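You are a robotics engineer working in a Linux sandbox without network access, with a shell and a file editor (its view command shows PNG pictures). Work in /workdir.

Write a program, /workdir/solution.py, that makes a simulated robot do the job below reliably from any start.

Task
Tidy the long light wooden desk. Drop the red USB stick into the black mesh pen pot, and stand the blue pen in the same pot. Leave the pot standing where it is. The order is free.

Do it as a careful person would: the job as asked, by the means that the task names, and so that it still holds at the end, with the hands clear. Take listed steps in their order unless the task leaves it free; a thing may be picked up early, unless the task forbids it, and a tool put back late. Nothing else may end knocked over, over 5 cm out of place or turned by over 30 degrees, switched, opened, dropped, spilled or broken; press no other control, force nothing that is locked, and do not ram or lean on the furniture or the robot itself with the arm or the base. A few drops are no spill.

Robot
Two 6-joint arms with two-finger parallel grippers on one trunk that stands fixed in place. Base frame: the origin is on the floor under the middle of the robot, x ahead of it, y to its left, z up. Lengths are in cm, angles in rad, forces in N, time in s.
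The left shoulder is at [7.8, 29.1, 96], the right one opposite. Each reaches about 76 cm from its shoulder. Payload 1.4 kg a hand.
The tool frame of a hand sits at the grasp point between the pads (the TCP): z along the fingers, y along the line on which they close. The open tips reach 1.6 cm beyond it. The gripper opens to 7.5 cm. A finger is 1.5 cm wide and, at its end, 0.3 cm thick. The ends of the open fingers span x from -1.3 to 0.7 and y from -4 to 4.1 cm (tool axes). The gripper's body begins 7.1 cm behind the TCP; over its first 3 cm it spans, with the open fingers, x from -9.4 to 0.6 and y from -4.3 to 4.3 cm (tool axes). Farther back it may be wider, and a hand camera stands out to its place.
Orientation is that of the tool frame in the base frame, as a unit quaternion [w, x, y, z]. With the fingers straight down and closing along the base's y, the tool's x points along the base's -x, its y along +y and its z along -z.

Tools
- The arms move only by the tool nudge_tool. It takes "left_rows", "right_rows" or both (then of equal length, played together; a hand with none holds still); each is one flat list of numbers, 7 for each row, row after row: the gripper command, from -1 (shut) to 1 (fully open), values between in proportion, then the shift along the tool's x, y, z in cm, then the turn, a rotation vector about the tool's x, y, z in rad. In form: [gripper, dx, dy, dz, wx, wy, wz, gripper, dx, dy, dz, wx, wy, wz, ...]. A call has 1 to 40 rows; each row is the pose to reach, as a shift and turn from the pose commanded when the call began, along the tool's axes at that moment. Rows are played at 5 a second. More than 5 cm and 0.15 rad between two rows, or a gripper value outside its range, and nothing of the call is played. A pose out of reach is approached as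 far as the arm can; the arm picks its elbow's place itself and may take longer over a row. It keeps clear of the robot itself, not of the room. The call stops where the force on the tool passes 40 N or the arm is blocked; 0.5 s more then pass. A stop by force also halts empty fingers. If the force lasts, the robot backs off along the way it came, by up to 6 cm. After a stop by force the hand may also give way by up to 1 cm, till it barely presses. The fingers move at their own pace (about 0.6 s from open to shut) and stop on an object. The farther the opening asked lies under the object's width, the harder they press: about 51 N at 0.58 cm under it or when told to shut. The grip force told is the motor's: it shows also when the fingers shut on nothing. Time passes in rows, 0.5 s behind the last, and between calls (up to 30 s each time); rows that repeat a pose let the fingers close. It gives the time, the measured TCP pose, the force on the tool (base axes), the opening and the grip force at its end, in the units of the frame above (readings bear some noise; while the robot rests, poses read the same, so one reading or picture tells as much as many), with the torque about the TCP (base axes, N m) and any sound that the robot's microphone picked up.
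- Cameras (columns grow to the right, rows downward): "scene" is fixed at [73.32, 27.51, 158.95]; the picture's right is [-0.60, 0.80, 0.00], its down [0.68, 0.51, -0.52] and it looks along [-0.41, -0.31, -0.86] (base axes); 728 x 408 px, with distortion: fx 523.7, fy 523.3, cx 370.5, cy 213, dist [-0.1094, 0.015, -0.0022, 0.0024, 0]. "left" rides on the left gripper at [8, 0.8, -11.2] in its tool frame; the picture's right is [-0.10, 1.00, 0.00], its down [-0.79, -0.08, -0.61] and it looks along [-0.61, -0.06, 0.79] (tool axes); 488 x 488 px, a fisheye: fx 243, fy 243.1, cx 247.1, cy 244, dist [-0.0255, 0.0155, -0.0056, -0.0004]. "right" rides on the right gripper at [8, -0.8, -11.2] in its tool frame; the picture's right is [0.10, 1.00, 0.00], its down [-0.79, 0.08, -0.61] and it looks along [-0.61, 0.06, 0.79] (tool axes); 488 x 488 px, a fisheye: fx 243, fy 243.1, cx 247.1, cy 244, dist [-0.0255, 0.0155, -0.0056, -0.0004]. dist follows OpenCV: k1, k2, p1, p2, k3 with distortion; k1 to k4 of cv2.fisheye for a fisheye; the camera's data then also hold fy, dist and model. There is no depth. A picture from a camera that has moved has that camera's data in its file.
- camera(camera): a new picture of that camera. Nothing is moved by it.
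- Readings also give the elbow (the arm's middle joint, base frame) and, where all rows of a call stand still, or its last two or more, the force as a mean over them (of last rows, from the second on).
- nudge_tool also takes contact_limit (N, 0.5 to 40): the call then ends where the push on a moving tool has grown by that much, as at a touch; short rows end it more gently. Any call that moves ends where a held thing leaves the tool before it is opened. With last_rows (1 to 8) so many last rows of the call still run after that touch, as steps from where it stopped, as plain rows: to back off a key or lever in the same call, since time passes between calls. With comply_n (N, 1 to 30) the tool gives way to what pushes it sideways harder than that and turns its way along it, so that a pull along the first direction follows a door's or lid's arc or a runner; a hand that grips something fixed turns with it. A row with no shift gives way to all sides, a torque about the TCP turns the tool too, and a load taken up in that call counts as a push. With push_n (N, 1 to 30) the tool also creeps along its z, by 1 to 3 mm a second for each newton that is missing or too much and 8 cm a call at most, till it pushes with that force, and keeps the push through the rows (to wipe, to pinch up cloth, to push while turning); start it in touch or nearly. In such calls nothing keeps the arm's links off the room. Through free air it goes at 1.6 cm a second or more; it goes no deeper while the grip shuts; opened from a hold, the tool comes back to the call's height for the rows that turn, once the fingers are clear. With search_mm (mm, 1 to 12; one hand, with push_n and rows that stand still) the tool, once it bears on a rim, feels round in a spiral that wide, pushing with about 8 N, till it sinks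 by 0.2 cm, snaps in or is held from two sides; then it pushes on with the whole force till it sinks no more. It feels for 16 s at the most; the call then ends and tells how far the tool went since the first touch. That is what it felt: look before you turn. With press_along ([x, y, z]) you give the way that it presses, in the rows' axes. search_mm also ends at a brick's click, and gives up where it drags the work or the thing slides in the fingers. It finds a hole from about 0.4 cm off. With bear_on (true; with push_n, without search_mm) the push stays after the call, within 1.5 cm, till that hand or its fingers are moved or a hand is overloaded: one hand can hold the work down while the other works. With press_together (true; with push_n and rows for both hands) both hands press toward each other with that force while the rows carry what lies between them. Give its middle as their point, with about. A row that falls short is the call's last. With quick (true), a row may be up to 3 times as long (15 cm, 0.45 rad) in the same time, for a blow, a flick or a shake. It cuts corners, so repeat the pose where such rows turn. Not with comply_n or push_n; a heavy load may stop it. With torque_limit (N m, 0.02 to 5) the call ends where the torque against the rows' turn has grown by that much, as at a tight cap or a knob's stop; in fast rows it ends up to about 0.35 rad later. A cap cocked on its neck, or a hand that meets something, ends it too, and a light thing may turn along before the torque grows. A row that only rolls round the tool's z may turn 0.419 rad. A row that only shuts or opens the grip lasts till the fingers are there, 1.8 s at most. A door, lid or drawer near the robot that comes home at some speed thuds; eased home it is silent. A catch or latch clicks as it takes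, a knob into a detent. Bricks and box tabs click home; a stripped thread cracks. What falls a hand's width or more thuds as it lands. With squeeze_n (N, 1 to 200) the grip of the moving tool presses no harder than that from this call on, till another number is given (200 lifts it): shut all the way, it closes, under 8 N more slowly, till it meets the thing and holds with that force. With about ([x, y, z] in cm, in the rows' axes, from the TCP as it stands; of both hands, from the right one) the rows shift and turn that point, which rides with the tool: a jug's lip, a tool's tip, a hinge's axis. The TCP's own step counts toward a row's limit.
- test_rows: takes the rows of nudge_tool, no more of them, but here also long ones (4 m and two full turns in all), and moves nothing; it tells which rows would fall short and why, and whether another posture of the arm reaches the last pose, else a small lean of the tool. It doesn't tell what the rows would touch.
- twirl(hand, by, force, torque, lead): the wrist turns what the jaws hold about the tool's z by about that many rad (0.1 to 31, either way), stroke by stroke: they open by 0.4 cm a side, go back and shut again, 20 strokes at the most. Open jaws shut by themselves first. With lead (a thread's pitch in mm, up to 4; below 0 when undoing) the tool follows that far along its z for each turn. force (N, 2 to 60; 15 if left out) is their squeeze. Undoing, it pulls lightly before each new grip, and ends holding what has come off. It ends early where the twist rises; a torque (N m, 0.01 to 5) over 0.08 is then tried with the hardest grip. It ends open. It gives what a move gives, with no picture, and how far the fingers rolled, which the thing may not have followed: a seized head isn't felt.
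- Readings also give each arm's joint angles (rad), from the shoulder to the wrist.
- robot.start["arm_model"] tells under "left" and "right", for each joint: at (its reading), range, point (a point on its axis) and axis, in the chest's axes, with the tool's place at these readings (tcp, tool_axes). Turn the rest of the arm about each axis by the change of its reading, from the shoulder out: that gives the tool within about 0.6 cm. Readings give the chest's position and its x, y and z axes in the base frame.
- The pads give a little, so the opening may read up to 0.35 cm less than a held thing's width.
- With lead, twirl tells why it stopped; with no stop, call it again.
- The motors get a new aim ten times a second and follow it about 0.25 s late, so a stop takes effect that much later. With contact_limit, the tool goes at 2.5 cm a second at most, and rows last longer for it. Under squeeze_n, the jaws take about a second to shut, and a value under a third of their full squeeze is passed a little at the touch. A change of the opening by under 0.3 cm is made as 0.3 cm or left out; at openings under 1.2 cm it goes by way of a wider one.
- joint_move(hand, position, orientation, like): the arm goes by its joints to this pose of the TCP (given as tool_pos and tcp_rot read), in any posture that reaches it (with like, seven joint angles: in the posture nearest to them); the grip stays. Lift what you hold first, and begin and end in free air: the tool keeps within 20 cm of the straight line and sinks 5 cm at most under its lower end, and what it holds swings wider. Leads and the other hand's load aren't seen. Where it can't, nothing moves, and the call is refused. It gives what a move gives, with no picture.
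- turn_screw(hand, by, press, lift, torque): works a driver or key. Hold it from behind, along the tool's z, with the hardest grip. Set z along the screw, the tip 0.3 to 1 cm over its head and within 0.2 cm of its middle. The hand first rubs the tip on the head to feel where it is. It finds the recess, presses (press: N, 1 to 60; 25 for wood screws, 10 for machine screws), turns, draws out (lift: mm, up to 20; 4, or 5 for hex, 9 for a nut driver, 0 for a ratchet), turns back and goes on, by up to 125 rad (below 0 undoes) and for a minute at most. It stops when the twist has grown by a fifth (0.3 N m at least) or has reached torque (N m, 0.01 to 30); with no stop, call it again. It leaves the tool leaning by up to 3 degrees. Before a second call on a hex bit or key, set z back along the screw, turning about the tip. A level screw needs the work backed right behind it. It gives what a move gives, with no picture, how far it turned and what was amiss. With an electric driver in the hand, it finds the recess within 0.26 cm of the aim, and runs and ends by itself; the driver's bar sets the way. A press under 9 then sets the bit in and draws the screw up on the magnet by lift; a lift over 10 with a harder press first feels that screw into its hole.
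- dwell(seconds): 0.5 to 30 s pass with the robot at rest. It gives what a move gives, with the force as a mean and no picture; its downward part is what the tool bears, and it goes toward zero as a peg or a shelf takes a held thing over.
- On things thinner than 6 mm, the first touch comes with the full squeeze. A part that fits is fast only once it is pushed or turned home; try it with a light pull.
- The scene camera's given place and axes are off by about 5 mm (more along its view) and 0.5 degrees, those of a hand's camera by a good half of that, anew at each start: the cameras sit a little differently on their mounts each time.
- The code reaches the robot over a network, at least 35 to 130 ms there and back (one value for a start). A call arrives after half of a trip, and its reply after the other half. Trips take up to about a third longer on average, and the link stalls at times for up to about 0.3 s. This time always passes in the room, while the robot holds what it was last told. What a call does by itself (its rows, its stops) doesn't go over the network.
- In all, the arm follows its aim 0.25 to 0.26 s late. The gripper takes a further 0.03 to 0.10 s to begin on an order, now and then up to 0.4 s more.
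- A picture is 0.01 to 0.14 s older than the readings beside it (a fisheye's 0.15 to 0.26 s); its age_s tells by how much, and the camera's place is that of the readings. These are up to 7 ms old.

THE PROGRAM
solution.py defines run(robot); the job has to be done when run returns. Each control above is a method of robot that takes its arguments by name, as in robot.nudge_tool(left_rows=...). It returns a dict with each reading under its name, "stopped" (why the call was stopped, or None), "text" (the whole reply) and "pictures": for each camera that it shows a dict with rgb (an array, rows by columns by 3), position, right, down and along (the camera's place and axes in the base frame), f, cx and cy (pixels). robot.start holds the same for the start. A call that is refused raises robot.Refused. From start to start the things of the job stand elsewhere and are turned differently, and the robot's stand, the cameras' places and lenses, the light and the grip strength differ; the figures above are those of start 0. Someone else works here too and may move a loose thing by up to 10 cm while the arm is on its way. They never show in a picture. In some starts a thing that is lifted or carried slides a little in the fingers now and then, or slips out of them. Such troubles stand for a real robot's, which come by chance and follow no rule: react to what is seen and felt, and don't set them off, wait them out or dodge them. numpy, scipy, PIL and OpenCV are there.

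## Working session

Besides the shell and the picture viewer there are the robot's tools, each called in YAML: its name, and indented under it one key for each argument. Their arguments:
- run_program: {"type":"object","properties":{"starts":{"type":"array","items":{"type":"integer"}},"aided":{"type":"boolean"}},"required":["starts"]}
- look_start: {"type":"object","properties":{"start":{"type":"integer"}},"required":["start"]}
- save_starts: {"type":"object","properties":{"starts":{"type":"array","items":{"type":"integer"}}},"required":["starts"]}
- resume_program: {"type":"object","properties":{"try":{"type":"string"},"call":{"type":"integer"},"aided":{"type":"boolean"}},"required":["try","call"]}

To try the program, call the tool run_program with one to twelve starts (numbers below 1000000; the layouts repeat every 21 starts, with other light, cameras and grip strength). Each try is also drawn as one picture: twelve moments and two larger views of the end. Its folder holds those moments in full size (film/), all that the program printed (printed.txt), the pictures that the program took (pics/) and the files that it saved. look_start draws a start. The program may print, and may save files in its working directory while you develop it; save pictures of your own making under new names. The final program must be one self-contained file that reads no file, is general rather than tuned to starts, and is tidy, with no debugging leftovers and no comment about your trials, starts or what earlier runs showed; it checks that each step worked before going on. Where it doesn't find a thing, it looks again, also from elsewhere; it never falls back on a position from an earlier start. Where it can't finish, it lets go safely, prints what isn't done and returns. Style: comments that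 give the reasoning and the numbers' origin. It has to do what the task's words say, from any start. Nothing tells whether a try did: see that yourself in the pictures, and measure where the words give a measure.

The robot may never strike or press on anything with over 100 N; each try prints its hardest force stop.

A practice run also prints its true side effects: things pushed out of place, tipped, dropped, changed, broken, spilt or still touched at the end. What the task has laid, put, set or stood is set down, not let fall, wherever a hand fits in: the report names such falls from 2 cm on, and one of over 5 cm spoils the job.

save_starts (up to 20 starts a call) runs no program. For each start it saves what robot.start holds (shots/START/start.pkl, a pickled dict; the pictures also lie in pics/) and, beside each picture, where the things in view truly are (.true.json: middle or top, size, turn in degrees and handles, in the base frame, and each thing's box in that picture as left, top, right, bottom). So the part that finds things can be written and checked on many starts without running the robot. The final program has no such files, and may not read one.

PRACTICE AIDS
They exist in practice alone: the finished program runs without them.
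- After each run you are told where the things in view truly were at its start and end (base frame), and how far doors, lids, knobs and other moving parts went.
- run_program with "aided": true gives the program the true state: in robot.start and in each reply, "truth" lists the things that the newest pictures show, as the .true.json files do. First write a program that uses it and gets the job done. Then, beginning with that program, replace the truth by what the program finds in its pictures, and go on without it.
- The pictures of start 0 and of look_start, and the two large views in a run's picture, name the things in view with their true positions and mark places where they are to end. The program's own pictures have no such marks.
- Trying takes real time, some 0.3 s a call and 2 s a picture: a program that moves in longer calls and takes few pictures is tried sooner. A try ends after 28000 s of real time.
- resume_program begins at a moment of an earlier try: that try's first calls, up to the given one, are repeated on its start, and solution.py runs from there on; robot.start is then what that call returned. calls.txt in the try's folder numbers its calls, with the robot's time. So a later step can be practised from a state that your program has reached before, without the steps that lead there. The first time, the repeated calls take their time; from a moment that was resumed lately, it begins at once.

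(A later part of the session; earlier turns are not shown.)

```bash
cd /workdir/dev && cat p2_arm.py p3_plan.py
```

```text
# ------------------------------------------------------------------ the arms' geometry

class Linkage:
    """Closed-form kinematics of one arm, sized from the robot's own arm model.

    The arm turns about the vertical, bends three times in that plane, then yaws and rolls at the
    wrist. Its angles are kept as (turn, shoulder, elbow, wrist pitch, yaw, roll), each measured
    from the straight link before it.
    """

    def __init__(self, model, chest):
        moving = [i for i, (low, high) in enumerate(model["range"]) if high > low]
        point = np.array(model["point"])[moving] + chest
        axis = np.array(model["axis"])[moving]
        pos, axes = np.array(model["tcp"]) + chest, np.array(model["tool_axes"]).T
        wrist = point[4] + axis[4] * dot(point[5] - point[4], axis[4])  # where yaw and roll cross
        self.foot = np.array([point[0, 0], point[0, 1], point[1, 2]])
        self.offset = np.linalg.norm(point[1] - self.foot)
        self.lengths = np.linalg.norm(np.diff([*point[1:4], wrist], axis=0), axis=1)
        self.wrist_in_tool = (wrist - pos) @ axes
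        angles = self.inverse(pos, axes)
        across = np.cross(UP, heading(angles[0]))
        own_axis = [UP, across, across, across, -heading(angles[0]), axes[:, 2]]
        sense = np.sign(dot(axis, np.array(own_axis)))
        travel = np.array(model["range"])[moving] - np.array(model["at"])[moving, None]
        self.low, self.high = np.sort(angles[:, None] + sense[:, None] * travel, axis=1).T

    def inverse(self, pos, axes):
        """Angles of the elbow-up posture; NaN where the pose is out of reach."""
        upper, fore, hand = self.lengths
        wrist = pos + axes @ self.wrist_in_tool - self.foot
        turn = np.arctan2(wrist[..., 1], wrist[..., 0])
        out = heading(turn)
        x, z = axes[..., 0], axes[..., 2]
        yaw = np.arcsin(np.clip(dot(z, np.cross(UP, out)), -1, 1))
        pitch = np.arctan2(dot(z, out), z[..., 2]) % (2 * np.pi)
        unrolled = np.cos(pitch)[..., None] * out - np.sin(pitch)[..., None] * UP
        roll = np.arctan2(dot(x, np.cross(z, unrolled)), dot(x, unrolled))
        r = dot(wrist, out) - self.offset - hand * np.sin(pitch)
        h = wrist[..., 2] - hand * np.cos(pitch)
        with np.errstate(invalid="ignore"):
            elbow = np.arccos((r * r + h * h - upper ** 2 - fore ** 2) / (2 * upper * fore))
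        shoulder = np.arctan2(r, h) - np.arctan2(fore * np.sin(elbow), upper + fore * np.cos(elbow))
        return np.stack([turn, shoulder, elbow, pitch - shoulder - elbow, yaw, roll], axis=-1)

    def forward(self, angles):
        """Tool position and axes, and the places of shoulder, elbow, wrist joint and yaw motor."""
        out = heading(angles[..., 0])
        pitch = np.cumsum(angles[..., 1:4], axis=-1)[..., None]
        along = np.sin(pitch) * out[..., None, :] + np.cos(pitch) * UP
        shoulder = self.foot + self.offset * out
        ends = shoulder[..., None, :] + np.cumsum(along * self.lengths[:, None], axis=-2)
        elbow, joint, wrist = np.moveaxis(ends, -2, 0)
        yaw, roll = angles[..., 4, None], angles[..., 5, None]
        across = np.cross(UP, out)
        unrolled = np.cross(across, along[..., 2, :])
        z = np.cos(yaw) * along[..., 2, :] + np.sin(yaw) * across
        x = np.cos(roll) * unrolled + np.sin(roll) * np.cross(z, unrolled)
        axes = np.stack([x, np.cross(z, x), z], axis=-1)
        motor = wrist - 6.5 * unrolled  # it stands out along the yaw axis, opposite the camera
        return wrist - axes @ self.wrist_in_tool, axes, (shoulder, elbow, joint, motor)

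    def slack(self, angles):
        """Distance to the nearest joint stop or to the straight elbow; -1 if out of reach."""
        room = np.minimum(angles - self.low, self.high - angles).min(axis=-1)
        return np.nan_to_num(np.minimum(room, 0.5 * (angles[..., 2] - 0.15)), nan=-1.0)

    def spheres(self, angles):
        """Centres of the spheres that stand for hand and arm, in the order of RADII."""
        pos, axes, (shoulder, elbow, joint, motor) = self.forward(angles)
        links = [motor, joint, (2 * joint + elbow) / 3, (joint + 2 * elbow) / 3, elbow,
                 (2 * elbow + shoulder) / 3, (elbow + 2 * shoulder) / 3, shoulder, shoulder - 6 * UP]
        return np.concatenate([to_base(pos, axes, HAND[:, :3]), np.stack(links, axis=-2)], axis=-2)


def hand_spheres(opening):
    """Spheres (x, y, z, radius; tool frame) round the hand, from its data and its pictures: each
    finger is a wedge, straight on the camera's side, that thickens from 0.3 to 2.4 cm."""
    fingers = []
    for t in np.linspace(0, 1, 7):
        radius = 0.25 + 1.0 * t
        for y in (opening / 2 + radius, -opening / 2 - radius):
            fingers.append([0.7 - 0.6 * radius, y, 1.35 - 7.0 * t, radius])
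            fingers.append([-0.8 - 7.5 * t, y, 1.35 - 7.3 * t, radius])
    body = [[x, y, -8.5, 2.0] for x in (-7.8, -4.4, -1.0) for y in (-3.2, 0, 3.2)]
    motors = [[-4.35, 0, z, 3.2] for z in (-12, -15.5, -19)]
    camera = [[8.7, 0, -12, 2.4], [4.5, 0, -12, 1.4], [1.5, 0, -12, 1.4]]
    return np.array(fingers + body + motors + camera)


HAND = hand_spheres(3.0)
RADII = np.concatenate([HAND[:, 3], [4.0, 4.5, 4.0, 4.0, 5.0, 4.0, 4.0, 5.0, 4.5]])
FINGERS = np.arange(len(RADII)) < 28
OUTBOARD = np.arange(len(RADII)) < len(HAND) + 4  # all that lies beyond the elbow


def box_distance(points, low, high):
    beyond = np.maximum(np.array(low) - points, points - np.array(high))
    return np.linalg.norm(np.maximum(beyond, 0), axis=-1) + np.minimum(beyond.max(axis=-1), 0)


def trunk_distance(points):
    """To the robot's own stand: the beam that carries the arms, its column and the mast."""
    beam = box_distance(points, (-7, -43, 80), (16.5, 43, 86.5))
    column = box_distance(points, (-7, -7, 0), (7, 7, 80))
    return np.minimum(np.minimum(beam, column), np.hypot(points[..., 0], points[..., 1]) - 3)


def pot_distance(points, pot, hollow=False):
    """To the pot as a solid cylinder, or to its 0.3 cm wall alone."""
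    radial = apart(points, pot) - POT_RADIUS
    if hollow:
        radial = np.maximum(radial, -radial - 0.3)
    above = points[..., 2] - RIM_Z
    return (np.hypot(np.maximum(radial, 0), np.maximum(above, 0))
            + np.minimum(np.maximum(radial, above), 0))


FORBIDDEN = 100.0


def shortfall(have, want, least):
    """Cost of a margin: 0 from want on, 1 at least, and FORBIDDEN below that."""
    return (np.maximum(want - have, 0) / (want - least)) ** 2 + FORBIDDEN * (have < least)


@dataclass
class Surroundings:
    """Rates postures of one arm by their room to all that it must not touch."""
    linkage: Linkage
    other_arm: np.ndarray  # its spheres
    pot: np.ndarray  # None, like the desk, until it has been found
    desk: Desk
    bad_postures: list  # in which something went wrong; others are preferred from then on

    def cost(self, angles, load=None, at_pot=False):
        """load: tool-frame points of a carried thing. at_pot: the fingers may enter the pot.

        The wanted margins cover the arm's lag and its 2 to 6 degrees of misreading."""
        slack = self.linkage.slack(angles)
        total = shortfall(slack, 0.25, 0.04) + FORBIDDEN * (slack < 0)
        ok = slack >= 0
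        if not ok.any():
            return total
        every = self.linkage.spheres(angles[ok])
        spheres, radii, fingers = every[:, OUTBOARD], RADII[OUTBOARD], FINGERS[OUTBOARD]

        def least(distance, part=slice(None)):
            return (distance - radii)[:, part].min(axis=1)

        def gap(points, sizes):
            return (np.linalg.norm(spheres[:, :, None] - points, axis=-1) - sizes).min(axis=2)

        cost = shortfall(least(spheres[..., 2] - DESK_Z, ~fingers), 3.5, 1.3)
        cost += shortfall(least(trunk_distance(spheres)), 3.5, 0.8)
        cost += shortfall(least(gap(self.other_arm[~FINGERS], RADII[~FINGERS]), ~fingers), 8.0, 3.0)
        own = gap(every[:, None, -4:], RADII[-4:])  # the upper arm and shoulder
        cost += shortfall(least(own, slice(len(HAND))), 3.0, 0.5)
        if self.desk is not None:
            to_pot = pot_distance(spheres, self.pot, hollow=at_pot)
            cost += shortfall(least(to_pot, ~fingers), 3.0, 0.9)
            cost += shortfall(least(to_pot, fingers), *((1.2, 0.4) if at_pot else (2.5, 0.6)))
            # The clutter's outline is rough, so it warns early but never forbids.
            cost += (np.maximum(8.0 - least(self.desk.clutter_distance(spheres)), 0) / 8.0) ** 2
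        if load is not None:
            carried = to_base(*self.linkage.forward(angles[ok])[:2], load)
            cost += shortfall(trunk_distance(carried).min(axis=1), 4.0, 1.5)
            cost += shortfall(pot_distance(carried, self.pot).min(axis=1), 2.5, 1.0)
        for bad in self.bad_postures:
            cost += np.exp(-np.sum((angles[ok] - bad) ** 2, axis=1) / 0.4 ** 2)
        total[ok] += cost
        return total

    def worst(self, positions, axes, **options):
        """For each candidate the highest cost among its positions, all with the same axes."""
        return np.max([self.cost(self.linkage.inverse(p, axes), **options) for p in positions], axis=0)


# ------------------------------------------------------------------ planning

HIGH, LOW = 12.0, 2.5  # heights over the grip from which the hand looks; HIGH clears the pot's rim
PITCHES = np.radians(np.arange(-45, 21, 5))  # beyond 20 degrees the gripper's body meets the desk
CAMERA_IN_TOOL = np.array([8.0, 0.0, -11.2])
TIP_CORNERS = np.array([[x, y, 1.6] for x in (-0.9, 0.7) for y in (-0.9, 0.9)])


@dataclass
class Grip:
    """A way to take a lying thing (or arrays of such ways), told so that it can follow a better
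    sighting of the thing.

    The stick is held by its red body. The pen is held near one end, so that the other can reach
    the pot's floor with the fingers still over the rim: just behind the 1.7 cm metal point or
    the 0.9 cm button. Its long part lies on the camera's side, where the fingers are flat."""
    lead: np.ndarray  # roughly the way along the thing that the tool's x points
    pitch: float = 0.0
    side: float = 0.0
    skew: float = 0.0  # the closing fingers turn the thing by this much
    slide: float = 0.0  # from the usual place to hold, along lead

    def sense(self, lying):
        return np.sign(dot(self.lead, lying.axis))

    def pose(self, lying):
        """The pose in which the fingertips rest on the desk, either side of the place to hold."""
        sense = self.sense(lying)
        lead = sense[..., None] * lying.axis
        back = PEN.length / 2 - np.where(sense > 0, 2.2, 2.5) if lying.kind is PEN else 0.5 * sense
        spot = lying.centre + lead * (self.slide - back)[..., None]
        axes = tool_axes(np.arctan2(lead[..., 1], lead[..., 0]) + self.skew, self.pitch, self.side)
        height = DESK_Z - to_base(np.zeros(3), axes, TIP_CORNERS)[..., 2].min(axis=-1)
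        fingers = axes[..., 2]
        return spot + fingers * ((height - LYING_Z) / fingers[..., 2])[..., None], axes

    def held(self, lying):
        (pos, axes), sense = replace(self, skew=0.0).pose(lying), self.sense(lying)
        return Held(lying.kind, (lying.centre - pos) @ axes, sense * lying.axis @ axes, sense)


def descent_cost(room, pos, axes):
    return room.worst([pos + height * UP for height in (0, LOW, HIGH / 2, HIGH)], axes)


def way_in(held, rim, axes):
    """TCP positions with these axes: over the pot, part way in, and where to let go."""
    lead = axes @ held.lead
    if held.kind is PEN:
        def end_at(depth):
            """The pen's end that deep, with the part that is in the pot centred in it."""
            return rim + 0.5 * depth * (lead / -lead[..., 2:] - UP) - axes @ held.end

        return rim + 3.0 * UP - axes @ held.end, end_at(4.0), end_at(POT_DEPTH - 0.4)
    # The stick is let go in the mouth, where it cannot miss and the fingers are still clear.
    level = rim - axes @ held.centre
    hang = np.abs(lead[..., 2:]) * USB.length / 2
    return [level + height * UP for height in (hang + 4, hang + 2, np.maximum(hang - 1, 0.3))]


def pot_look(held, rim, axes):
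    """The pose before the way in from which the hand's camera sees the whole pot. Its view is free
    from 20 degrees short of the fingers' direction to 20 beyond, so the hand stands back until
    the pot's middle is well inside that, with the fingers 65 degrees from the vertical at most."""
    tilt = np.arccos(np.clip(-axes[..., 2, 2], -1, 1))
    capped = np.minimum(tilt, np.radians(65))
    axes = axes @ turned("y", tilt - capped)
    pos = way_in(held, rim, axes)[0] + (3.0 if held.kind is USB else 0.0) * UP
    backward = unit(np.cross(UP, axes[..., 1]))
    camera = pos + axes @ CAMERA_IN_TOOL - (rim - POT_HEIGHT / 2 * UP)
    least, most = (camera[..., 2] * np.tan(capped + np.radians(sight)) - dot(camera, backward)
                   for sight in (-10, 5))
    return pos + backward * np.clip(0, least, most)[..., None], axes


def plan_drop(room, held):
    """The best tool axes with which to bring the held thing into the pot, and their cost."""
    if held.kind is PEN:
        # Leaning, the pen is let go near the way it will rest and the hand need not lie so flat;
        # 15 degrees still leave 2 cm to the wall at floor and rim.
        azimuth, lean = grid(all_round(15), np.radians([5, 10, 15, 20]))
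        pitch = held.swing + lean - np.pi / 2
        liking = ((lean - np.radians(15)) / np.radians(20)) ** 2
    else:
        # The steeper the stick hangs, the more room it has in the mouth.
        azimuth, pitch = grid(all_round(15), np.radians(np.arange(-50, 1, 10)))
        liking = 0.5 * np.cos(held.swing - pitch) ** 2 + (pitch + np.radians(30)) ** 2
    axes = tool_axes(azimuth, pitch)
    look, look_axes = pot_look(held, room.pot, axes)
    over, part, last = way_in(held, room.pot, axes)
    cost = liking + room.worst([part, last], axes, at_pot=True) + np.maximum(
        room.worst([look], look_axes, load=held.points), room.worst([over], axes, load=held.points))
    # An unbent wrist is read most truly.
    cost += 0.15 * np.nan_to_num(room.linkage.inverse(last, axes)[:, 4:] ** 2).sum(axis=1)
    best = np.argmin(cost)
    return axes[best], cost[best]


def plan_grip(rooms, lying):
    """The hand and its cheapest grip. One from which the thing has no way into the pot still
    serves to lay it down in a handier place, and is rated as such a detour."""
    detour = 4.0
    slides = [0.0, 4.8, 9.6] if lying.kind is PEN else [0.0]  # the pen's middle and its other end
    sense, *ways = grid([1, -1], PITCHES, np.radians(np.arange(-24, 25, 6)), np.radians([0, -20, 20]), slides)
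    every = Grip(np.outer(sense, lying.axis), *ways)
    # Upright fingers get the most pad on a thing 1 cm high; tilted sideways by 24 degrees, they
    # reach only 0.2 cm past its middle. For the pen a little pitch is worth its price: the hand
    # lies that much less flat at the pot.
    liked = np.radians(10 if lying.kind is PEN else 0)
    liking = (((every.pitch - liked) / np.radians(30)) ** 2 + (every.skew / np.radians(15)) ** 2
              + (every.side / np.radians(15)) ** 2 + (every.side / np.radians(20)) ** 4)
    choices = []
    for hand, room in rooms.items():
        cost = liking + descent_cost(room, *every.pose(lying))
        for pitch, slide in product(PITCHES, slides):  # the way in depends on these alone
            i = np.argmin(np.where((every.pitch == pitch) & (every.slide == slide), cost, np.inf))
            if cost[i] < FORBIDDEN:
                grip = Grip(every.lead[i], *(way[i] for way in ways))
                onward = detour if slide else min(plan_drop(room, grip.held(lying))[1], detour)
                choices.append((cost[i] + onward, hand, grip))
    if not choices:
        raise Setback("no hand has room to take it")
    return min(choices, key=lambda choice: choice[0])[1:]


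def plan_lay_down(rooms, hand, held):
    """The pose in which this hand lays its load on bare wood, handy for the hand that has the
    best way into the pot."""
    x, y, angle = grid(np.arange(20, 61.0, 4), np.arange(-32, 33.0, 4), all_round(30))
    places = Lying(held.kind, np.column_stack([x, y, np.full(len(x), LYING_Z)]), heading(angle))
    room = rooms[hand]
    pos, axes = Grip(held.sense * places.axis, np.clip(held.swing, PITCHES[0], PITCHES[-1])).pose(places)
    covered = to_base(pos, axes, held.points)
    cost = (descent_cost(room, pos, axes)
            + shortfall(room.desk.bare_radius(covered).min(axis=1), 8.0, 2.5)
            + shortfall(pot_distance(covered, room.pot).min(axis=1), 10.0, 3.0))
    anywhere = Lying(held.kind, places.centre[0], places.axis[0])
    taker = min(rooms.values(), key=lambda each: plan_drop(each, Grip(anywhere.axis).held(anywhere))[1])
    laid = Lying(held.kind, covered.mean(axis=1), places.axis)
    retake = [descent_cost(taker, *Grip(way * laid.axis).pose(laid)) for way in (1, -1)]
    cost += np.minimum(np.min(retake, axis=0), 10.0)  # out of its reach, a second detour will do
    best = np.argmin(cost)
    if cost[best] >= FORBIDDEN:
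        raise Setback("there is no room to lay it down")
    return pos[best], axes[best]


def plan_look(room, spot):
    """Arm angles for a close look at the spot, and their cost. It is put 22 cm ahead of the
    fingers: they do not hide it there, and they stay above a pen that stands in the pot."""
    azimuth, pitch = grid(all_round(30), np.radians([-30, -15, 0, 15]))
    axes = tool_axes(azimuth, pitch)
    angles = room.linkage.inverse(spot - 22.0 * axes[..., 2], axes)
    cost = room.cost(angles) + 0.15 * np.nan_to_num(angles[:, 4:] ** 2).sum(axis=1)
    return angles[np.argmin(cost)], cost.min()


def resting(hand):
    """Arm angles for resting: folded back in front of its shoulder, well over the desk and out of
    the other arm's way, with the camera toward the middle of the desk."""
    inward = -1 if hand == "left" else 1
    return np.array([0.05 * inward, -0.3, 1.8, 1.3, 0.2 * inward, -0.3 * inward])
```

```bash
cd /workdir/dev && cat p4_move.py p5_job.py
```

```text
# ------------------------------------------------------------------ moving

class Link:
    """The robot, with its newest readings."""

    def __init__(self, robot):
        self.robot = robot
        self.reading = robot.start

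    def nudge(self, hand, rows):
        try:
            self.reading = self.robot.nudge_tool(**{hand + "_rows": rows})
        except self.robot.Refused as refusal:
            raise Setback(f"a move was refused ({refusal})") from refusal

    def picture(self, camera):
        return View(self.robot.camera(camera=camera)["pictures"][camera])


class Arm:
    """One arm. Rows count from the commanded pose, which the robot does not report, so it is
    tracked here as aim; the soft joints leave the tool up to a centimetre from it."""

    FULL_OPENING = 7.5

    def __init__(self, link, hand):
        self.link, self.hand = link, hand
        start = link.robot.start
        self.linkage = Linkage(start["arm_model"][hand], np.array(start["chest position"]))
        self.aim = self.pose
        self.opening = self.width
        self.bad_postures = []

    @property
    def pose(self):
        w, x, y, z = self.link.reading[self.hand + "_tcp_rot"]
        return (np.array(self.link.reading[self.hand + "_tool_pos"], float),
                Rotation.from_quat([x, y, z, w]).as_matrix())

    @property
    def width(self):
        return self.link.reading[self.hand + "_width"]

    @property
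    def angles(self):
        """Of the measured pose, or of the nearest in reach: the model's arm may be a little short."""
        pos, axes = self.pose
        nearer = pos + np.outer(np.arange(0, 3, 0.2), unit(self.linkage.foot - pos))
        angles = self.linkage.inverse(nearer, np.broadcast_to(axes, (len(nearer), 3, 3)))
        return angles[np.argmax(~np.isnan(angles).any(axis=1))]

    def look(self):
        return self.link.picture(self.hand)

    def hindered(self, why):
        """A setback for which the arm's posture may be to blame."""
        self.bad_postures.append(self.angles)
        return Setback(why)

    def play(self, positions, axes):
        """Pass through these poses, one a row."""
        gripper = float(np.clip(2 * self.opening / self.FULL_OPENING - 1, -1, 1))
        while len(positions):
            pos, frame = self.aim
            turns = Rotation.from_matrix(frame.T @ axes).as_rotvec()
            # Rotation vectors grow unevenly toward half a turn, so a long turn takes two calls.
            count = min([40, len(positions), *np.flatnonzero(np.linalg.norm(turns, axis=1) > 2.0)])
            rows = np.column_stack([np.full(len(turns), gripper), (positions - pos) @ frame, turns])
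            self.link.nudge(self.hand, rows[:count].ravel().tolist())
            self.aim = positions[count - 1], axes[count - 1]
            positions, axes = positions[count:], axes[count:]
            stopped = self.link.reading["stopped"]
            if stopped or np.linalg.norm(self.pose[0] - self.aim[0]) > 3.5:
                self.aim = self.pose  # a stop or a row that falls short resets the commanded pose
                if "left the tool" in str(stopped):
                    raise Setback("it slipped out of the fingers")
                raise self.hindered(f"the {self.hand} arm did not get through its move ({stopped})")

    def glide(self, pose_at, pace):
        """Follow pose_at(0..1), easing in and out, at up to pace cm and 0.1 rad a row."""
        fine = np.linspace(0, 1, 60)
        positions, axes = pose_at(fine)
        turns = Rotation.from_matrix(np.swapaxes(axes[:-1], 1, 2) @ axes[1:]).magnitude()
        rows = np.maximum(np.linalg.norm(np.diff(positions, axis=0), axis=1) / pace, turns / 0.1)
        spent = np.concatenate([[0], np.cumsum(rows + 1e-9)])
        count = int(np.ceil(1.3 * spent[-1]))
        t = np.arange(1, count + 1) / count
        eased = t - 0.3 * np.sin(2 * np.pi * t) / (2 * np.pi)
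        self.play(*pose_at(np.interp(eased * spent[-1], spent, fine)))

    def shift(self, by, axes=None, pace=2.0):
        """Move the aim along a straight line, turning to the given axes on the way."""
        start, frame = self.aim
        turn = np.zeros(3) if axes is None else Rotation.from_matrix(frame.T @ axes).as_rotvec()
        self.glide(lambda t: (start + np.outer(t, by),
                              frame @ Rotation.from_rotvec(np.outer(t, turn)).as_matrix()), pace)

    def steer(self, pos, axes=None, within=np.inf, pace=2.0):
        """Bring the measured position there, moving the aim by what is missing, and correct it
        until the level error is within the bound; friction allows about 0.2 cm."""
        for _ in range(4):
            self.shift(pos - self.pose[0], axes, pace)
            miss = pos - self.pose[0]
            if np.hypot(*miss[:2]) < within and abs(miss[2]) < 2 * within:
                return

    def travel(self, room, goal, load=None):
        """Go to the goal's angles by joint moves, by way of higher poses if that gives more room."""
        start = self.linkage.inverse(*self.aim)
        if np.isnan(start).any():
            start = self.angles

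        def raised(angles, by):
            pos, axes, _ = self.linkage.forward(angles)
            return self.linkage.inverse(pos + by * UP, axes)

        def along(stops, t):
            return np.column_stack([np.interp(t, np.linspace(0, 1, len(stops)), joint)
                                    for joint in np.transpose(stops)])

        def cost(stops):
            path = along(stops, np.linspace(0, 1, 12 * len(stops))[1:])
            return room.cost(path, load).max() + 0.1 * len(stops)

        ways = [[start, goal], [start, resting(self.hand), goal]]
        for by in (4.0, 8.0, 14.0):
            ways += [[start, raised((start + goal) / 2, by), goal],
                     [start, raised(start, by), raised(goal, by), goal]]
        way = min(ways, key=cost)
        # An arm that already stands too near something may still move away from it.
        if not cost(way) < FORBIDDEN + room.cost(start[None], load)[0]:
            self.bad_postures.append(goal)
            raise Setback(f"there is no clear way for the {self.hand} arm")
        self.glide(lambda t: self.linkage.forward(along(way, t))[:2], pace=3.5)

    def set_opening(self, opening):
        """Move the fingers only; four still rows give them time to arrive."""
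        self.opening = opening
        self.play(np.array([self.aim[0]] * 4), np.array([self.aim[1]] * 4))

    def sink(self, lowest):
        """Go down in steps until something stops the hand, or to the lowest height.

        Joint friction swamps the force reading, but the height tells: the joints give about 1 cm
        to 4-10 N, so two steps of 0.4 cm that the hand does not follow are a light touch."""
        stalls = 0
        for _ in range(10):
            before = self.pose[0][2]
            if stalls == 2 or before < lowest:
                return
            self.shift(-0.4 * UP)
            stalls = stalls + 1 if before - self.pose[0][2] < 0.1 else 0

    def touch_down(self, expected_z):
        """Rest the fingertips on the desk. Heights are read to some millimetres, and tilted open
        fingers touch up to 0.7 cm early."""
        above = self.pose[0][2] - expected_z
        if above > 1.0:
            self.shift((0.5 - above) * UP, pace=0.8)
        self.sink(expected_z - 0.8)
        if self.pose[0][2] > expected_z + 1.5:
            raise self.hindered("the hand did not get down to the desk")


# ------------------------------------------------------------------ the job

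ROUNDS = 12  # for each thing; every slip, and every time that it is moved, costs one
# A close look takes in some 30 cm round its spot, so these cover all that the arms reach.
SEARCH_SPOTS = [np.array([x, y, DESK_Z]) for x in (48.0, 28.0) for y in (0.0, -25.0, 25.0)]


def agree(a, b, distance, degrees):
    """Whether two sightings of a lying thing differ by less than that."""
    return apart(a.centre, b.centre) < distance and abs(dot(a.axis, b.axis)) > np.cos(np.radians(degrees))


class Job:
    """One arm works at a time while the other rests."""

    def __init__(self, robot):
        self.link = Link(robot)
        self.arms = {hand: Arm(self.link, hand) for hand in HANDS}
        self.arm = self.arms["left"]  # the one at work
        self.pot = None  # the middle of its rim
        self.desk = None
        self.held = None
        self.last_seen = None  # where the thing in work last lay
        self.maybe_in_pot = False

    def room(self, hand):
        """The surroundings of this arm, with the other at rest."""
        arm, other = self.arms[hand], self.arms[HANDS[hand == "left"]]
        return Surroundings(arm.linkage, other.linkage.spheres(resting(other.hand)),
                            self.pot, self.desk, arm.bad_postures)

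    def rooms(self):
        return {hand: self.room(hand) for hand in HANDS}

    def rest(self, hands=HANDS):
        for hand in hands:
            if not np.allclose(self.arms[hand].angles, resting(hand), atol=0.1):
                self.arm = self.arms[hand]
                self.arm.travel(self.room(hand), resting(hand))

    def go(self, hand, angles):
        self.rest(set(HANDS) - {hand})
        self.arm = self.arms[hand]
        self.arm.travel(self.room(hand), angles, self.held and self.held.points)

    def go_to_pose(self, hand, pos, axes):
        self.go(hand, self.arms[hand].linkage.inverse(pos, axes))

    def back_off(self):
        """Straight up, the way the hand came down, until it and its load are clear of the pot.
        A slip can stop this move too, so it is tried more than once."""
        for _ in range(3):
            points = HAND[:, :3] if self.held is None else np.vstack([HAND[:, :3], self.held.points])
            missing = RIM_Z + 3.0 - to_base(*self.arm.pose, points)[:, 2].min()
            try:
                if missing > 1.0:
                    self.arm.shift(missing * UP)
                return
            except Setback as setback:
                print(f"Backing off: {setback}.")

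    def look_closely(self, spot):
        """A picture of the spot by the hand that has the most room there, or None."""
        plans = {hand: plan_look(self.room(hand), spot) for hand in HANDS}
        hand = min(HANDS, key=lambda each: plans[each][1] + 0.5 * (each != self.arm.hand))
        if plans[hand][1] >= FORBIDDEN:
            return None
        self.go(hand, plans[hand][0])
        return self.arm.look()

    def close_looks(self, spots):
        return filter(None, map(self.look_closely, spots))

    def survey(self):
        """Find the pot and map the desk. The first picture shows what the resting arms hide."""
        self.rest()
        views = [self.link.picture(camera) for camera in CAMERAS]
        views.append(View(self.link.robot.start["pictures"]["scene"]))
        fixed = [view for view in views if not view.fisheye]
        for view in chain(fixed, self.close_looks(SEARCH_SPOTS)):
            pot = find_pot(view)
            if pot is not None:
                self.pot, self.desk = pot, Desk(views, pot)
                return
        raise Setback("the pot is nowhere to be seen")

    def sight_pot(self, view):
        """The rim as the hand's camera shows it, or None. Hand and scene camera disagree by up to
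        3.5 cm; more means that the pot has been moved, and that the plan no longer holds."""
        rim = fit_pot(view, self.pot)
        if rim is not None and apart(rim, self.pot) > 5.0:
            self.pot = np.array([*rim[:2], RIM_Z])
            raise Setback("the pot is not where it was seen before")
        return rim

    def locate(self, kind):
        """Look for the thing: at first from afar, later where it last lay, then all over."""
        if self.last_seen is None:
            self.rest()
            first = map(self.link.picture, CAMERAS)
        else:
            first = self.close_looks([self.last_seen])
        for view in chain(first, self.close_looks(SEARCH_SPOTS)):
            lying = find_lying(view, kind)
            if lying:
                self.last_seen = lying.centre
                return lying
        self.last_seen = None
        raise Setback("it is nowhere to be seen")

    def sight_again(self, view, lying):
        seen = find_lying(view, lying.kind)
        if seen is None:
            raise self.arm.hindered("it does not show under the hand")
        self.last_seen = seen.centre
        return seen

    def hover(self, lying):
        """Bring a hand over the thing, planning anew while its camera shows it elsewhere."""
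        for _ in range(3):
            hand, grip = plan_grip(self.rooms(), lying)
            pos, axes = grip.pose(lying)
            self.arms[hand].opening = lying.kind.width + 2.2  # 1.1 cm a side for aiming errors
            self.go_to_pose(hand, pos + HIGH * UP, axes)
            view, planned = self.arm.look(), lying
            lying = self.sight_again(view, planned)
            if apart(lying.centre, self.pot) < 20.0:  # near enough for the hand to meet the pot
                self.sight_pot(view)
            pos, axes = grip.pose(lying)
            fits = descent_cost(self.room(hand), pos[None], axes[None])[0] < FORBIDDEN
            if fits and agree(lying, planned, 4.0, 20):
                return grip, lying
        raise Setback("the looks do not agree on where it lies")

    def pick(self, lying):
        """Take the thing and lift it. The nearer the hand, the less its misread tilt matters, so
        the last aim is taken with the fingertips just over the thing."""
        grip, lying = self.hover(lying)
        arm, (pos, axes) = self.arm, grip.pose(lying)
        arm.steer(pos + (HIGH - 1.0) * UP, axes)
        arm.steer(pos + LOW * UP, within=0.4)
        from_above, lying = lying, self.sight_again(arm.look(), lying)
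        if not agree(lying, from_above, 2.5, 15):
            raise Setback("it was moved while the hand came down")
        pos, axes = grip.pose(lying)
        arm.steer(pos + LOW * UP, axes, within=0.25)
        arm.touch_down(pos[2])
        if abs(grip.side) > np.radians(10):  # the lower finger leaves the desk as it closes
            arm.set_opening(lying.kind.width + 0.6)
            arm.touch_down(pos[2])
        arm.set_opening(0.0)
        if not self.grips(lying.kind):
            arm.set_opening(lying.kind.width + 2.2)
            raise arm.hindered("the fingers did not close on it")
        self.held = grip.held(lying)
        arm.shift(pos + HIGH * UP - arm.aim[0])

    def grips(self, kind):
        """Empty fingers read under 0.2 cm; the pen and a stick on its edge read 0.7 at least."""
        return 0.5 < self.arm.width < kind.width + 0.6

    def check_hold(self):
        """Make sure that the thing is still held, and see how the pen sits in the fingers now."""
        if not self.grips(self.held.kind):
            raise Setback("it slipped out of the fingers")
        if self.held.kind is PEN:
            pen = pen_in_hand(self.arm.look(), self.arm.pose, self.held)
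            if pen is None:
                self.regrip()
            self.held = pen

    def let_go(self):
        """Open just enough to free the thing, so that the fingers sweep against nothing."""
        self.arm.set_opening(self.held.kind.width + 1.2)
        self.held = None

    def lay_down(self):
        self.back_off()
        pos, axes = plan_lay_down(self.rooms(), self.arm.hand, self.held)
        self.go_to_pose(self.arm.hand, pos + HIGH * UP, axes)
        self.last_seen = pos + axes @ self.held.centre
        self.arm.steer(pos + LOW * UP)
        self.arm.touch_down(pos[2])
        self.let_go()
        self.back_off()

    def regrip(self):
        self.lay_down()
        raise Setback("it was laid down for a better grip")

    def place(self):
        """Bring the held thing into the pot and let go. The pot is sighted by the camera of the
        same hand, so the hand's misreading drops out as the thing closes in on it."""
        arm = self.arm
        self.check_hold()
        planned = self.held
        axes, cost = plan_drop(self.room(arm.hand), planned)
        if cost >= FORBIDDEN:
            self.regrip()
        self.maybe_in_pot = True
        self.go_to_pose(arm.hand, *pot_look(planned, self.pot, axes))
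        rim = self.sight_pot(arm.look())
        if rim is None:
            raise arm.hindered("the pot does not show from there")
        rim[2] = max(rim[2], RIM_Z)  # seen from the side, a misread tilt may put it too low
        arm.steer(way_in(planned, rim, axes)[0], axes)
        self.check_hold()
        if abs(self.held.swing - planned.swing) > np.radians(12):  # it would lean against the wall
            raise Setback("it swung in the fingers")
        arm.steer(way_in(self.held, rim, arm.pose[1])[0], within=0.4)
        arm.steer(way_in(self.held, rim, arm.pose[1])[1])
        # This close, the pot's foot may lie outside the picture and the rim show edge-on.
        from_afar, rim = rim, fit_pot(arm.look(), rim, spread=1.0, least=POT_SEEN / 2)
        if rim is None or apart(rim, from_afar) > 2.5:
            raise arm.hindered("it is not over the middle of the pot")
        _, part, last = way_in(self.held, rim, arm.pose[1])
        arm.steer(part, within=0.3)
        arm.steer(last + (1.5 if self.held.kind is PEN else 0.0) * UP, pace=1.0)
        if self.held.kind is PEN:  # it may meet the stick, up to 1.8 cm high, before the floor
            arm.sink(last[2] + 0.2)
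        self.let_go()
        arm.shift(4.0 * UP - 6.0 * arm.aim[1][:, 2])  # back along the fingers, and up off the pen
        self.back_off()

    def shows_in_pot(self, kind):
        view = self.look_closely(self.pot - POT_HEIGHT / 2 * UP)
        rim = view and self.sight_pot(view)
        if rim is None:
            raise self.arm.hindered("the pot does not show from there")
        return seen_in_pot(view, kind, rim)

    def put_in_pot(self, kind):
        """Work on the thing until it shows in the pot; tells whether it does."""
        self.last_seen, self.maybe_in_pot = None, False
        for _ in range(ROUNDS):
            try:
                if self.desk is None:
                    self.survey()
                if self.held is None:
                    if self.maybe_in_pot and self.shows_in_pot(kind):
                        return True
                    self.pick(self.locate(kind))
                self.place()
            except Setback as setback:
                print(f"The {kind.name}: {setback}.")
                self.recover()
        return False

    def recover(self):
        self.back_off()
        if self.held and not self.grips(self.held.kind):
            self.held = None

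    def withdraw(self):
        """Lay down what is still held and rest both arms; tells whether that worked."""
        for _ in range(3):
            try:
                if self.held:
                    self.lay_down()
                self.rest()
                return True
            except Setback as setback:
                print(f"Withdrawing: {setback}.")
                self.recover()
        return False


def run(robot):
    job = Job(robot)
    for kind in (USB, PEN):
        done = job.held is None and job.put_in_pot(kind)
        print(f"The {kind.name} is in the pot." if done else f"Not done: the {kind.name} is not in the pot.")
        if not job.withdraw():
            print("Not done: the hands are not clear.")
```

```bash
cd /workdir/dev && cat harness.py inject1.py moves.py sheet.py; ls /workdir; ls -d /workdir/*/*128* 2>/dev/null
```

```text
import pickle as _pickle, traceback as _tb, sys as _sys
class _Rec:
    def __init__(s, robot):
        s._r=robot; s.start=robot.start; s.Refused=robot.Refused; s.log=[]; s.tag=''; s.last=robot.start
        s.moves=[]; s.truth={}; s._t(robot.start)
        for c,p in robot.start['pictures'].items(): s._p(c,p,'start')
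    def _t(s,r):
        for t in r.get('truth',[]) or []: s.truth[t['name']]=t
    def _p(s,c,p,tag):
        s.log.append(dict(tag=tag,cam=c,pic=p,truth=dict(s.truth),reading={k:v for k,v in s.last.items() if k not in('pictures','text','truth')}))
    def camera(s,camera):
        r=s._r.camera(camera=camera); s._t(r)
        f=_sys._getframe(1); names=[]
        while f and len(names)<5: names.append(f.f_code.co_name); f=f.f_back
        s._p(camera,r['pictures'][camera],s.tag or '<'.join(names[1:])); return r
    def __getattr__(s,n):
        def call(**k):
            r=getattr(s._r,n)(**k); s._t(r)
            if 'left_tool_pos' in r: s.last=r
            f=_sys._getframe(1); names=[]
            while f and len(names)<8: names.append(f.f_code.co_name); f=f.f_back
            s.moves.append(('<'.join(x for x in names if x not in('nudge','play','glide','run','put_in_pot')),list(k)[0][:-5],{a:b for a,b in r.items() if a not in('pictures','text','truth')}))
            x=r['text'].split('chest axes')[-1].split('\n',1)[1:]
            if x and x[0].strip(): print('   [robot]',r.get('time'),x[0].strip()[:200])
            return r
        return call
_scores=[]; _climb=climb; _cur=[None]
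def climb(*a):
    b,sc=_climb(*a); f=_sys._getframe(1); n=[]
    while f and len(n)<3: n.append(f.f_code.co_name); f=f.f_back
    k=_sys._getframe(1).f_locals.get('kind')
    _scores.append(('<'.join(n),k.name if k else '',float(sc),len(_cur[0].log)-1,b.tolist())); return b,sc
_run=run
def run(robot):
    rec=_cur[0]=_Rec(robot)
    try: _run(rec)
    finally: _pickle.dump(rec.log,open('log.pkl','wb')); _pickle.dump((_scores,rec.moves),open('scores.pkl','wb'))

# fault injection: blind scene camera, forced detours
_View=View
def View(p):
    if p['model']!='fisheye': p=dict(p,rgb=np.full_like(p['rgb'],90))
    return _View(p)
_pg=plan_grip; _pd=plan_drop; _n={USB:0,PEN:0}; _force=[False]
def plan_drop(room,held):
    a,c=_pd(room,held)
    import sys
    if sys._getframe(1).f_code.co_name=='place' and held.kind is USB and _n[USB]==0: _n[USB]=1; return a,1e3
    return a,c
def plan_grip(rooms,lying):
    h,g=_pg(rooms,lying)
    if lying.kind is PEN and _n[PEN]<2:
        _n[PEN]+=1
        for g2 in (replace(g,slide=4.8 if _n[PEN]==1 else 9.6,skew=np.radians(20 if _n[PEN]==1 else 0)),replace(g,slide=4.8)):
            if descent_cost(rooms[h],*[a[None] for a in g2.pose(lying)])[0]<3: print('forced',g2.slide,g2.skew); return h,g2
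    return h,g
import pickle,sys,numpy as np,base
S,M=pickle.load(open(f'/workdir/runs/{sys.argv[1]}/scores.pkl','rb'))
t0,t1=map(float,sys.argv[2:4])
for n,h,r in M:
    if t0<=r['time']<=t1:
        p,R=base.pose(r,h); print(f"{r['time']:6.1f} {h[0]} {n:45s}",p,'z',R[:,2].round(2),'w',r[h+'_width'],'F',r[h+'_contact_force'],r['stopped'] or '')
import pickle,sys,cv2,numpy as np
def sheet(run,sel,out='/workdir/pics/h.png',cols=4,size=366):
    L=pickle.load(open(f'/workdir/runs/{run}/log.pkl','rb')); ims=[]
    for i,e in enumerate(L):
        if sel(i,e):
            im=e['pic']['rgb'][...,::-1]; im=np.clip(255*(im/255.)**.7,0,255).astype(np.uint8)
            k=size/max(im.shape[:2]); im=cv2.resize(im,None,fx=k,fy=k,interpolation=cv2.INTER_AREA)
            o=np.zeros((size,size,3),np.uint8); o[:im.shape[0],:im.shape[1]]=im[:size,:size]
            cv2.putText(o,f"{i} {e['cam'][0]} {e['tag'][:30]}",(3,14),0,.5,(0,255,255),1); ims.append(o)
    while len(ims)%cols: ims.append(ims[0]*0)
    cv2.imwrite(out,np.vstack([np.hstack(ims[i:i+cols]) for i in range(0,len(ims),cols)]))
if __name__=='__main__':
    sheet(sys.argv[1],eval('lambda i,e:'+sys.argv[2]),cols=int(sys.argv[3]) if len(sys.argv)>3 else 4,size=int(sys.argv[4]) if len(sys.argv)>4 else 366)
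dev
pics
runs
shots
solution.py
start0
tbl.py
/workdir/runs/012_start128
```

```bash
cd /workdir/dev && python moves.py 012_start128 340 460 | cut -c1-260
```

```text
 342.1 l shift<pick                                    [33.2  15.48 83.56] z [ 0.02 -0.17 -0.98] w 0.88 F [0.2, 0.4, -3.0] 
 348.7 l travel<go<go_to_pose<lay_down<regrip          [36.87 22.92 83.83] z [-0.02  0.02 -1.  ] w 0.88 F [-4.2, 1.1, 1.3] 
 352.0 l travel<go<go_to_pose<lay_down<regrip          [42.32 27.39 83.84] z [-0.06  0.1  -0.99] w 0.88 F [-4.9, 0.5, 0.0] 
 354.1 l shift<steer<lay_down<regrip<place             [43.02 27.68 74.59] z [-0.06  0.1  -0.99] w 0.88 F [-0.5, -0.2, 1.3] 
 355.6 l shift<touch_down<lay_down<regrip<place        [42.84 27.66 72.1 ] z [-0.06  0.1  -0.99] w 0.88 F [-1.9, 0.1, 0.9] 
 356.5 l shift<sink<touch_down<lay_down<regrip         [42.81 27.7  71.82] z [-0.06  0.1  -0.99] w 0.88 F [-1.8, -0.3, 2.0] 
 357.4 l shift<sink<touch_down<lay_down<regrip         [42.83 27.69 71.77] z [-0.06  0.1  -0.99] w 0.88 F [-4.0, 0.7, 4.5] 
 358.3 l shift<sink<touch_down<lay_down<regrip         [42.85 27.66 71.61] z [-0.06  0.11 -0.99] w 0.88 F [-6.2, 0.2, 5.6] 
 359.2 l shift<sink<touch_down<lay_down<regrip         [42.89 27.67 71.57] z [-0.06  0.11 -0.99] w 0.88 F [-4.3, 0.5, 7.5] 
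 360.2 l shift<sink<touch_down<lay_down<regrip         [42.91 27.67 71.53] z [-0.06  0.11 -0.99] w 0.88 F [-4.1, 0.4, 9.5] 
 361.9 l set_opening<let_go<lay_down<regrip<place      [42.58 27.49 71.57] z [-0.08  0.11 -0.99] w 2.16 F [-3.9, -1.3, 9.3] 
 364.4 l shift<back_off<lay_down<regrip<place          [42.31 27.86 81.75] z [-0.09  0.12 -0.99] w 2.18 F [-0.6, -0.7, -2.3] 
 365.5 l shift<back_off<recover                        [42.44 27.81 84.23] z [-0.09  0.12 -0.99] w 2.18 F [0.5, -0.3, -1.5] 
 369.1 l travel<go<look_closely<locate                 [42.53 27.56 91.81] z [-0.02  0.01 -1.  ] w 2.18 F [1.8, 0.0, -2.2] 
 373.5 l travel<go<go_to_pose<hover<pick               [41.86 32.27 84.17] z [-0.08  0.14 -0.99] w 3.18 F [1.8, -0.4, 0.7] 
 374.9 l shift<steer<pick                              [41.23 31.78 82.69] z [-0.08  0.14 -0.99] w 3.18 F [-3.6, -0.2, 1.9] 
 376.8 l shift<steer<pick                              [41.23 31.71 74.21] z [-0.08  0.14 -0.99] w 3.18 F [-1.4, -0.2, 2.7] 
 378.2 l shift<steer<pick                              [39.84 31.77 73.52] z [-0.1   0.15 -0.98] w 3.18 F [1.3, 0.5, 0.2] 
 379.0 l shift<steer<pick                              [40.49 31.69 74.17] z [-0.1   0.15 -0.98] w 3.18 F [-4.6, 1.0, 0.8] 
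 380.5 l shift<touch_down<pick                         [40.86 31.6  73.  ] z [-0.08  0.14 -0.99] w 3.18 F [1.2, -0.3, 0.7] 
 381.4 l shift<sink<touch_down<pick                    [40.73 31.62 72.55] z [-0.09  0.15 -0.99] w 3.18 F [-1.8, 0.7, 1.4] 
 382.2 l shift<sink<touch_down<pick                    [40.72 31.64 72.17] z [-0.09  0.15 -0.99] w 3.18 F [-3.9, 1.1, 1.3] 
 383.1 l shift<sink<touch_down<pick                    [40.81 31.66 71.81] z [-0.08  0.15 -0.99] w 3.18 F [-2.4, 0.8, 0.8] 
 384.0 l shift<sink<touch_down<pick                    [40.84 31.65 71.76] z [-0.08  0.15 -0.99] w 3.16 F [-2.0, 0.4, 4.2] 
 384.9 l shift<sink<touch_down<pick                    [40.88 31.66 71.71] z [-0.08  0.15 -0.99] w 3.16 F [-4.5, 0.3, 6.5] 
 386.6 l set_opening<pick<<module>                     [41.49 31.79 71.65] z [-0.07  0.16 -0.98] w 0.8 F [-1.6, 0.9, 4.0] 
 389.0 l shift<pick                                    [40.25 31.94 83.12] z [-0.11  0.16 -0.98] w 0.8 F [0.8, 0.3, -2.1] 
 390.8 l shift<back_off<lay_down<regrip<place          [40.25 31.9  86.97] z [-0.11  0.16 -0.98] w 0.8 F [0.1, 0.9, -2.3] 
 398.0 l travel<go<go_to_pose<lay_down<regrip          [30.98 35.54 85.22] z [ 0.07  0.04 -1.  ] w 0.8 F [-0.1, -0.4, 1.7] 
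 399.1 l travel<go<go_to_pose<lay_down<regrip          [30.72 36.15 84.07] z [ 0.05  0.05 -1.  ] w 0.8 F [1.0, -0.3, 2.8] 
 401.2 l shift<steer<lay_down<regrip<place             [30.4  36.21 74.09] z [ 0.04  0.05 -1.  ] w 0.8 F [-1.0, -1.2, 3.0] 
 402.6 l shift<touch_down<lay_down<regrip<place        [30.42 36.15 72.06] z [ 0.04  0.05 -1.  ] w 0.8 F [-0.4, 0.0, 1.1] 
 403.5 l shift<sink<touch_down<lay_down<regrip         [30.29 36.13 71.66] z [ 0.03  0.05 -1.  ] w 0.8 F [1.0, -0.3, 1.6] 
 404.4 l shift<sink<touch_down<lay_down<regrip         [30.35 36.09 71.59] z [ 0.03  0.05 -1.  ] w 0.8 F [-0.8, -0.8, 6.5] 
 405.2 l shift<sink<touch_down<lay_down<regrip         [30.29 36.16 71.56] z [ 0.03  0.05 -1.  ] w 0.8 F [-2.4, -1.6, 10.6] 
 406.9 l set_opening<let_go<lay_down<regrip<place      [30.5  36.27 71.42] z [ 0.04  0.05 -1.  ] w 2.2 F [-2.4, -1.5, 9.2] 
 409.3 l shift<back_off<lay_down<regrip<place          [29.78 36.   83.09] z [ 0.02  0.05 -1.  ] w 2.2 F [0.3, 0.0, -1.2] 
 410.2 l shift<back_off<recover                        [29.88 36.02 84.05] z [ 0.02  0.05 -1.  ] w 2.2 F [-0.1, -0.3, -1.9] 
 412.3 l travel<go<look_closely<locate                 [32.76 40.39 92.55] z [ 0.    0.01 -1.  ] w 2.2 F [-2.2, -2.2, -0.3] 
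 414.7 l travel<go<go_to_pose<hover<pick               [34.24 41.73 90.22] z [ 0.01  0.01 -1.  ] w 3.2 F [2.5, 0.4, 0.4] stopped in row 5 (left hand): the arm was blocked (forearm on something outside); the commanded pose is now the measured one
 417.6 l travel<go<look_closely<locate                 [28.1  41.71 91.67] z [ 0.26  0.01 -0.97] w 3.2 F [4.3, 0.6, 1.6] 
 422.0 l travel<go<go_to_pose<hover<pick               [33.41 43.73 96.95] z [ 0.04 -0.05 -1.  ] w 3.2 F [0.8, 0.4, 1.4] stopped in row 15 (left hand): the arm was blocked; the commanded pose is now the measured one
 424.9 l travel<go<look_closely<locate                 [28.24 41.97 91.53] z [ 0.25  0.01 -0.97] w 3.2 F [3.2, 1.7, 1.1] 
 428.6 l travel<go<go_to_pose<hover<pick               [33.38 43.9  89.09] z [ 0.01 -0.1  -0.99] w 3.2 F [1.0, 0.7, 0.8] stopped in row 12 (left hand): the arm was blocked (forearm on something outside); the commanded pose is now the measured one
 431.3 l travel<go<look_closely<locate                 [28.29 41.69 91.54] z [ 0.26  0.   -0.97] w 3.2 F [3.1, 1.6, 1.2] 
 436.2 l travel<go<go_to_pose<hover<pick               [35.58 45.22 95.77] z [-0.01 -0.1  -0.99] w 3.2 F [1.6, 0.3, 0.1] stopped in row 18 (left hand): the arm was blocked; the commanded pose is now the measured one
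 439.5 l travel<go<look_closely<locate                 [28.47 41.91 91.64] z [ 0.26  0.01 -0.97] w 3.2 F [3.8, 2.8, -0.3] 
 443.7 l travel<go<go_to_pose<hover<pick               [35.72 44.88 87.62] z [-0.11 -0.08 -0.99] w 3.2 F [0.7, 0.0, 1.3] stopped in row 14 (left hand): the arm was blocked (forearm on something outside); the commanded pose is now the measured one
 448.2 l travel<go<look_closely<locate                 [28.76 41.94 91.67] z [ 0.26  0.02 -0.96] w 3.2 F [0.0, 0.0, 1.2] 
 452.5 l travel<go<go_to_pose<hover<pick               [36.36 45.49 83.58] z [ 0.1   0.15 -0.98] w 3.2 F [-4.3, -2.6, 0.1] 
 453.7 l shift<steer<pick                              [36.27 45.87 82.99] z [ 0.1   0.15 -0.98] w 3.2 F [1.8, 0.5, 1.1] 
 455.5 l shift<steer<pick                              [35.68 45.77 74.25] z [ 0.1   0.15 -0.98] w 3.2 F [-2.4, -1.3, 3.9] 
 456.7 l shift<steer<pick                              [34.65 45.06 73.57] z [ 0.09  0.15 -0.99] w 3.2 F [2.0, 1.6, -2.4] 
 457.6 l shift<steer<pick                              [34.96 45.04 73.97] z [ 0.08  0.15 -0.99] w 3.2 F [-1.0, -0.1, -2.9] 
 458.4 l shift<steer<pick                              [35.38 45.3  74.23] z [ 0.09  0.15 -0.99] w 3.2 F [-0.6, -0.6, -1.7] 
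 459.9 l shift<touch_down<pick                         [35.76 45.52 72.94] z [ 0.1   0.16 -0.98] w 3.2 F [-2.4, -0.3, 2.3] 
```

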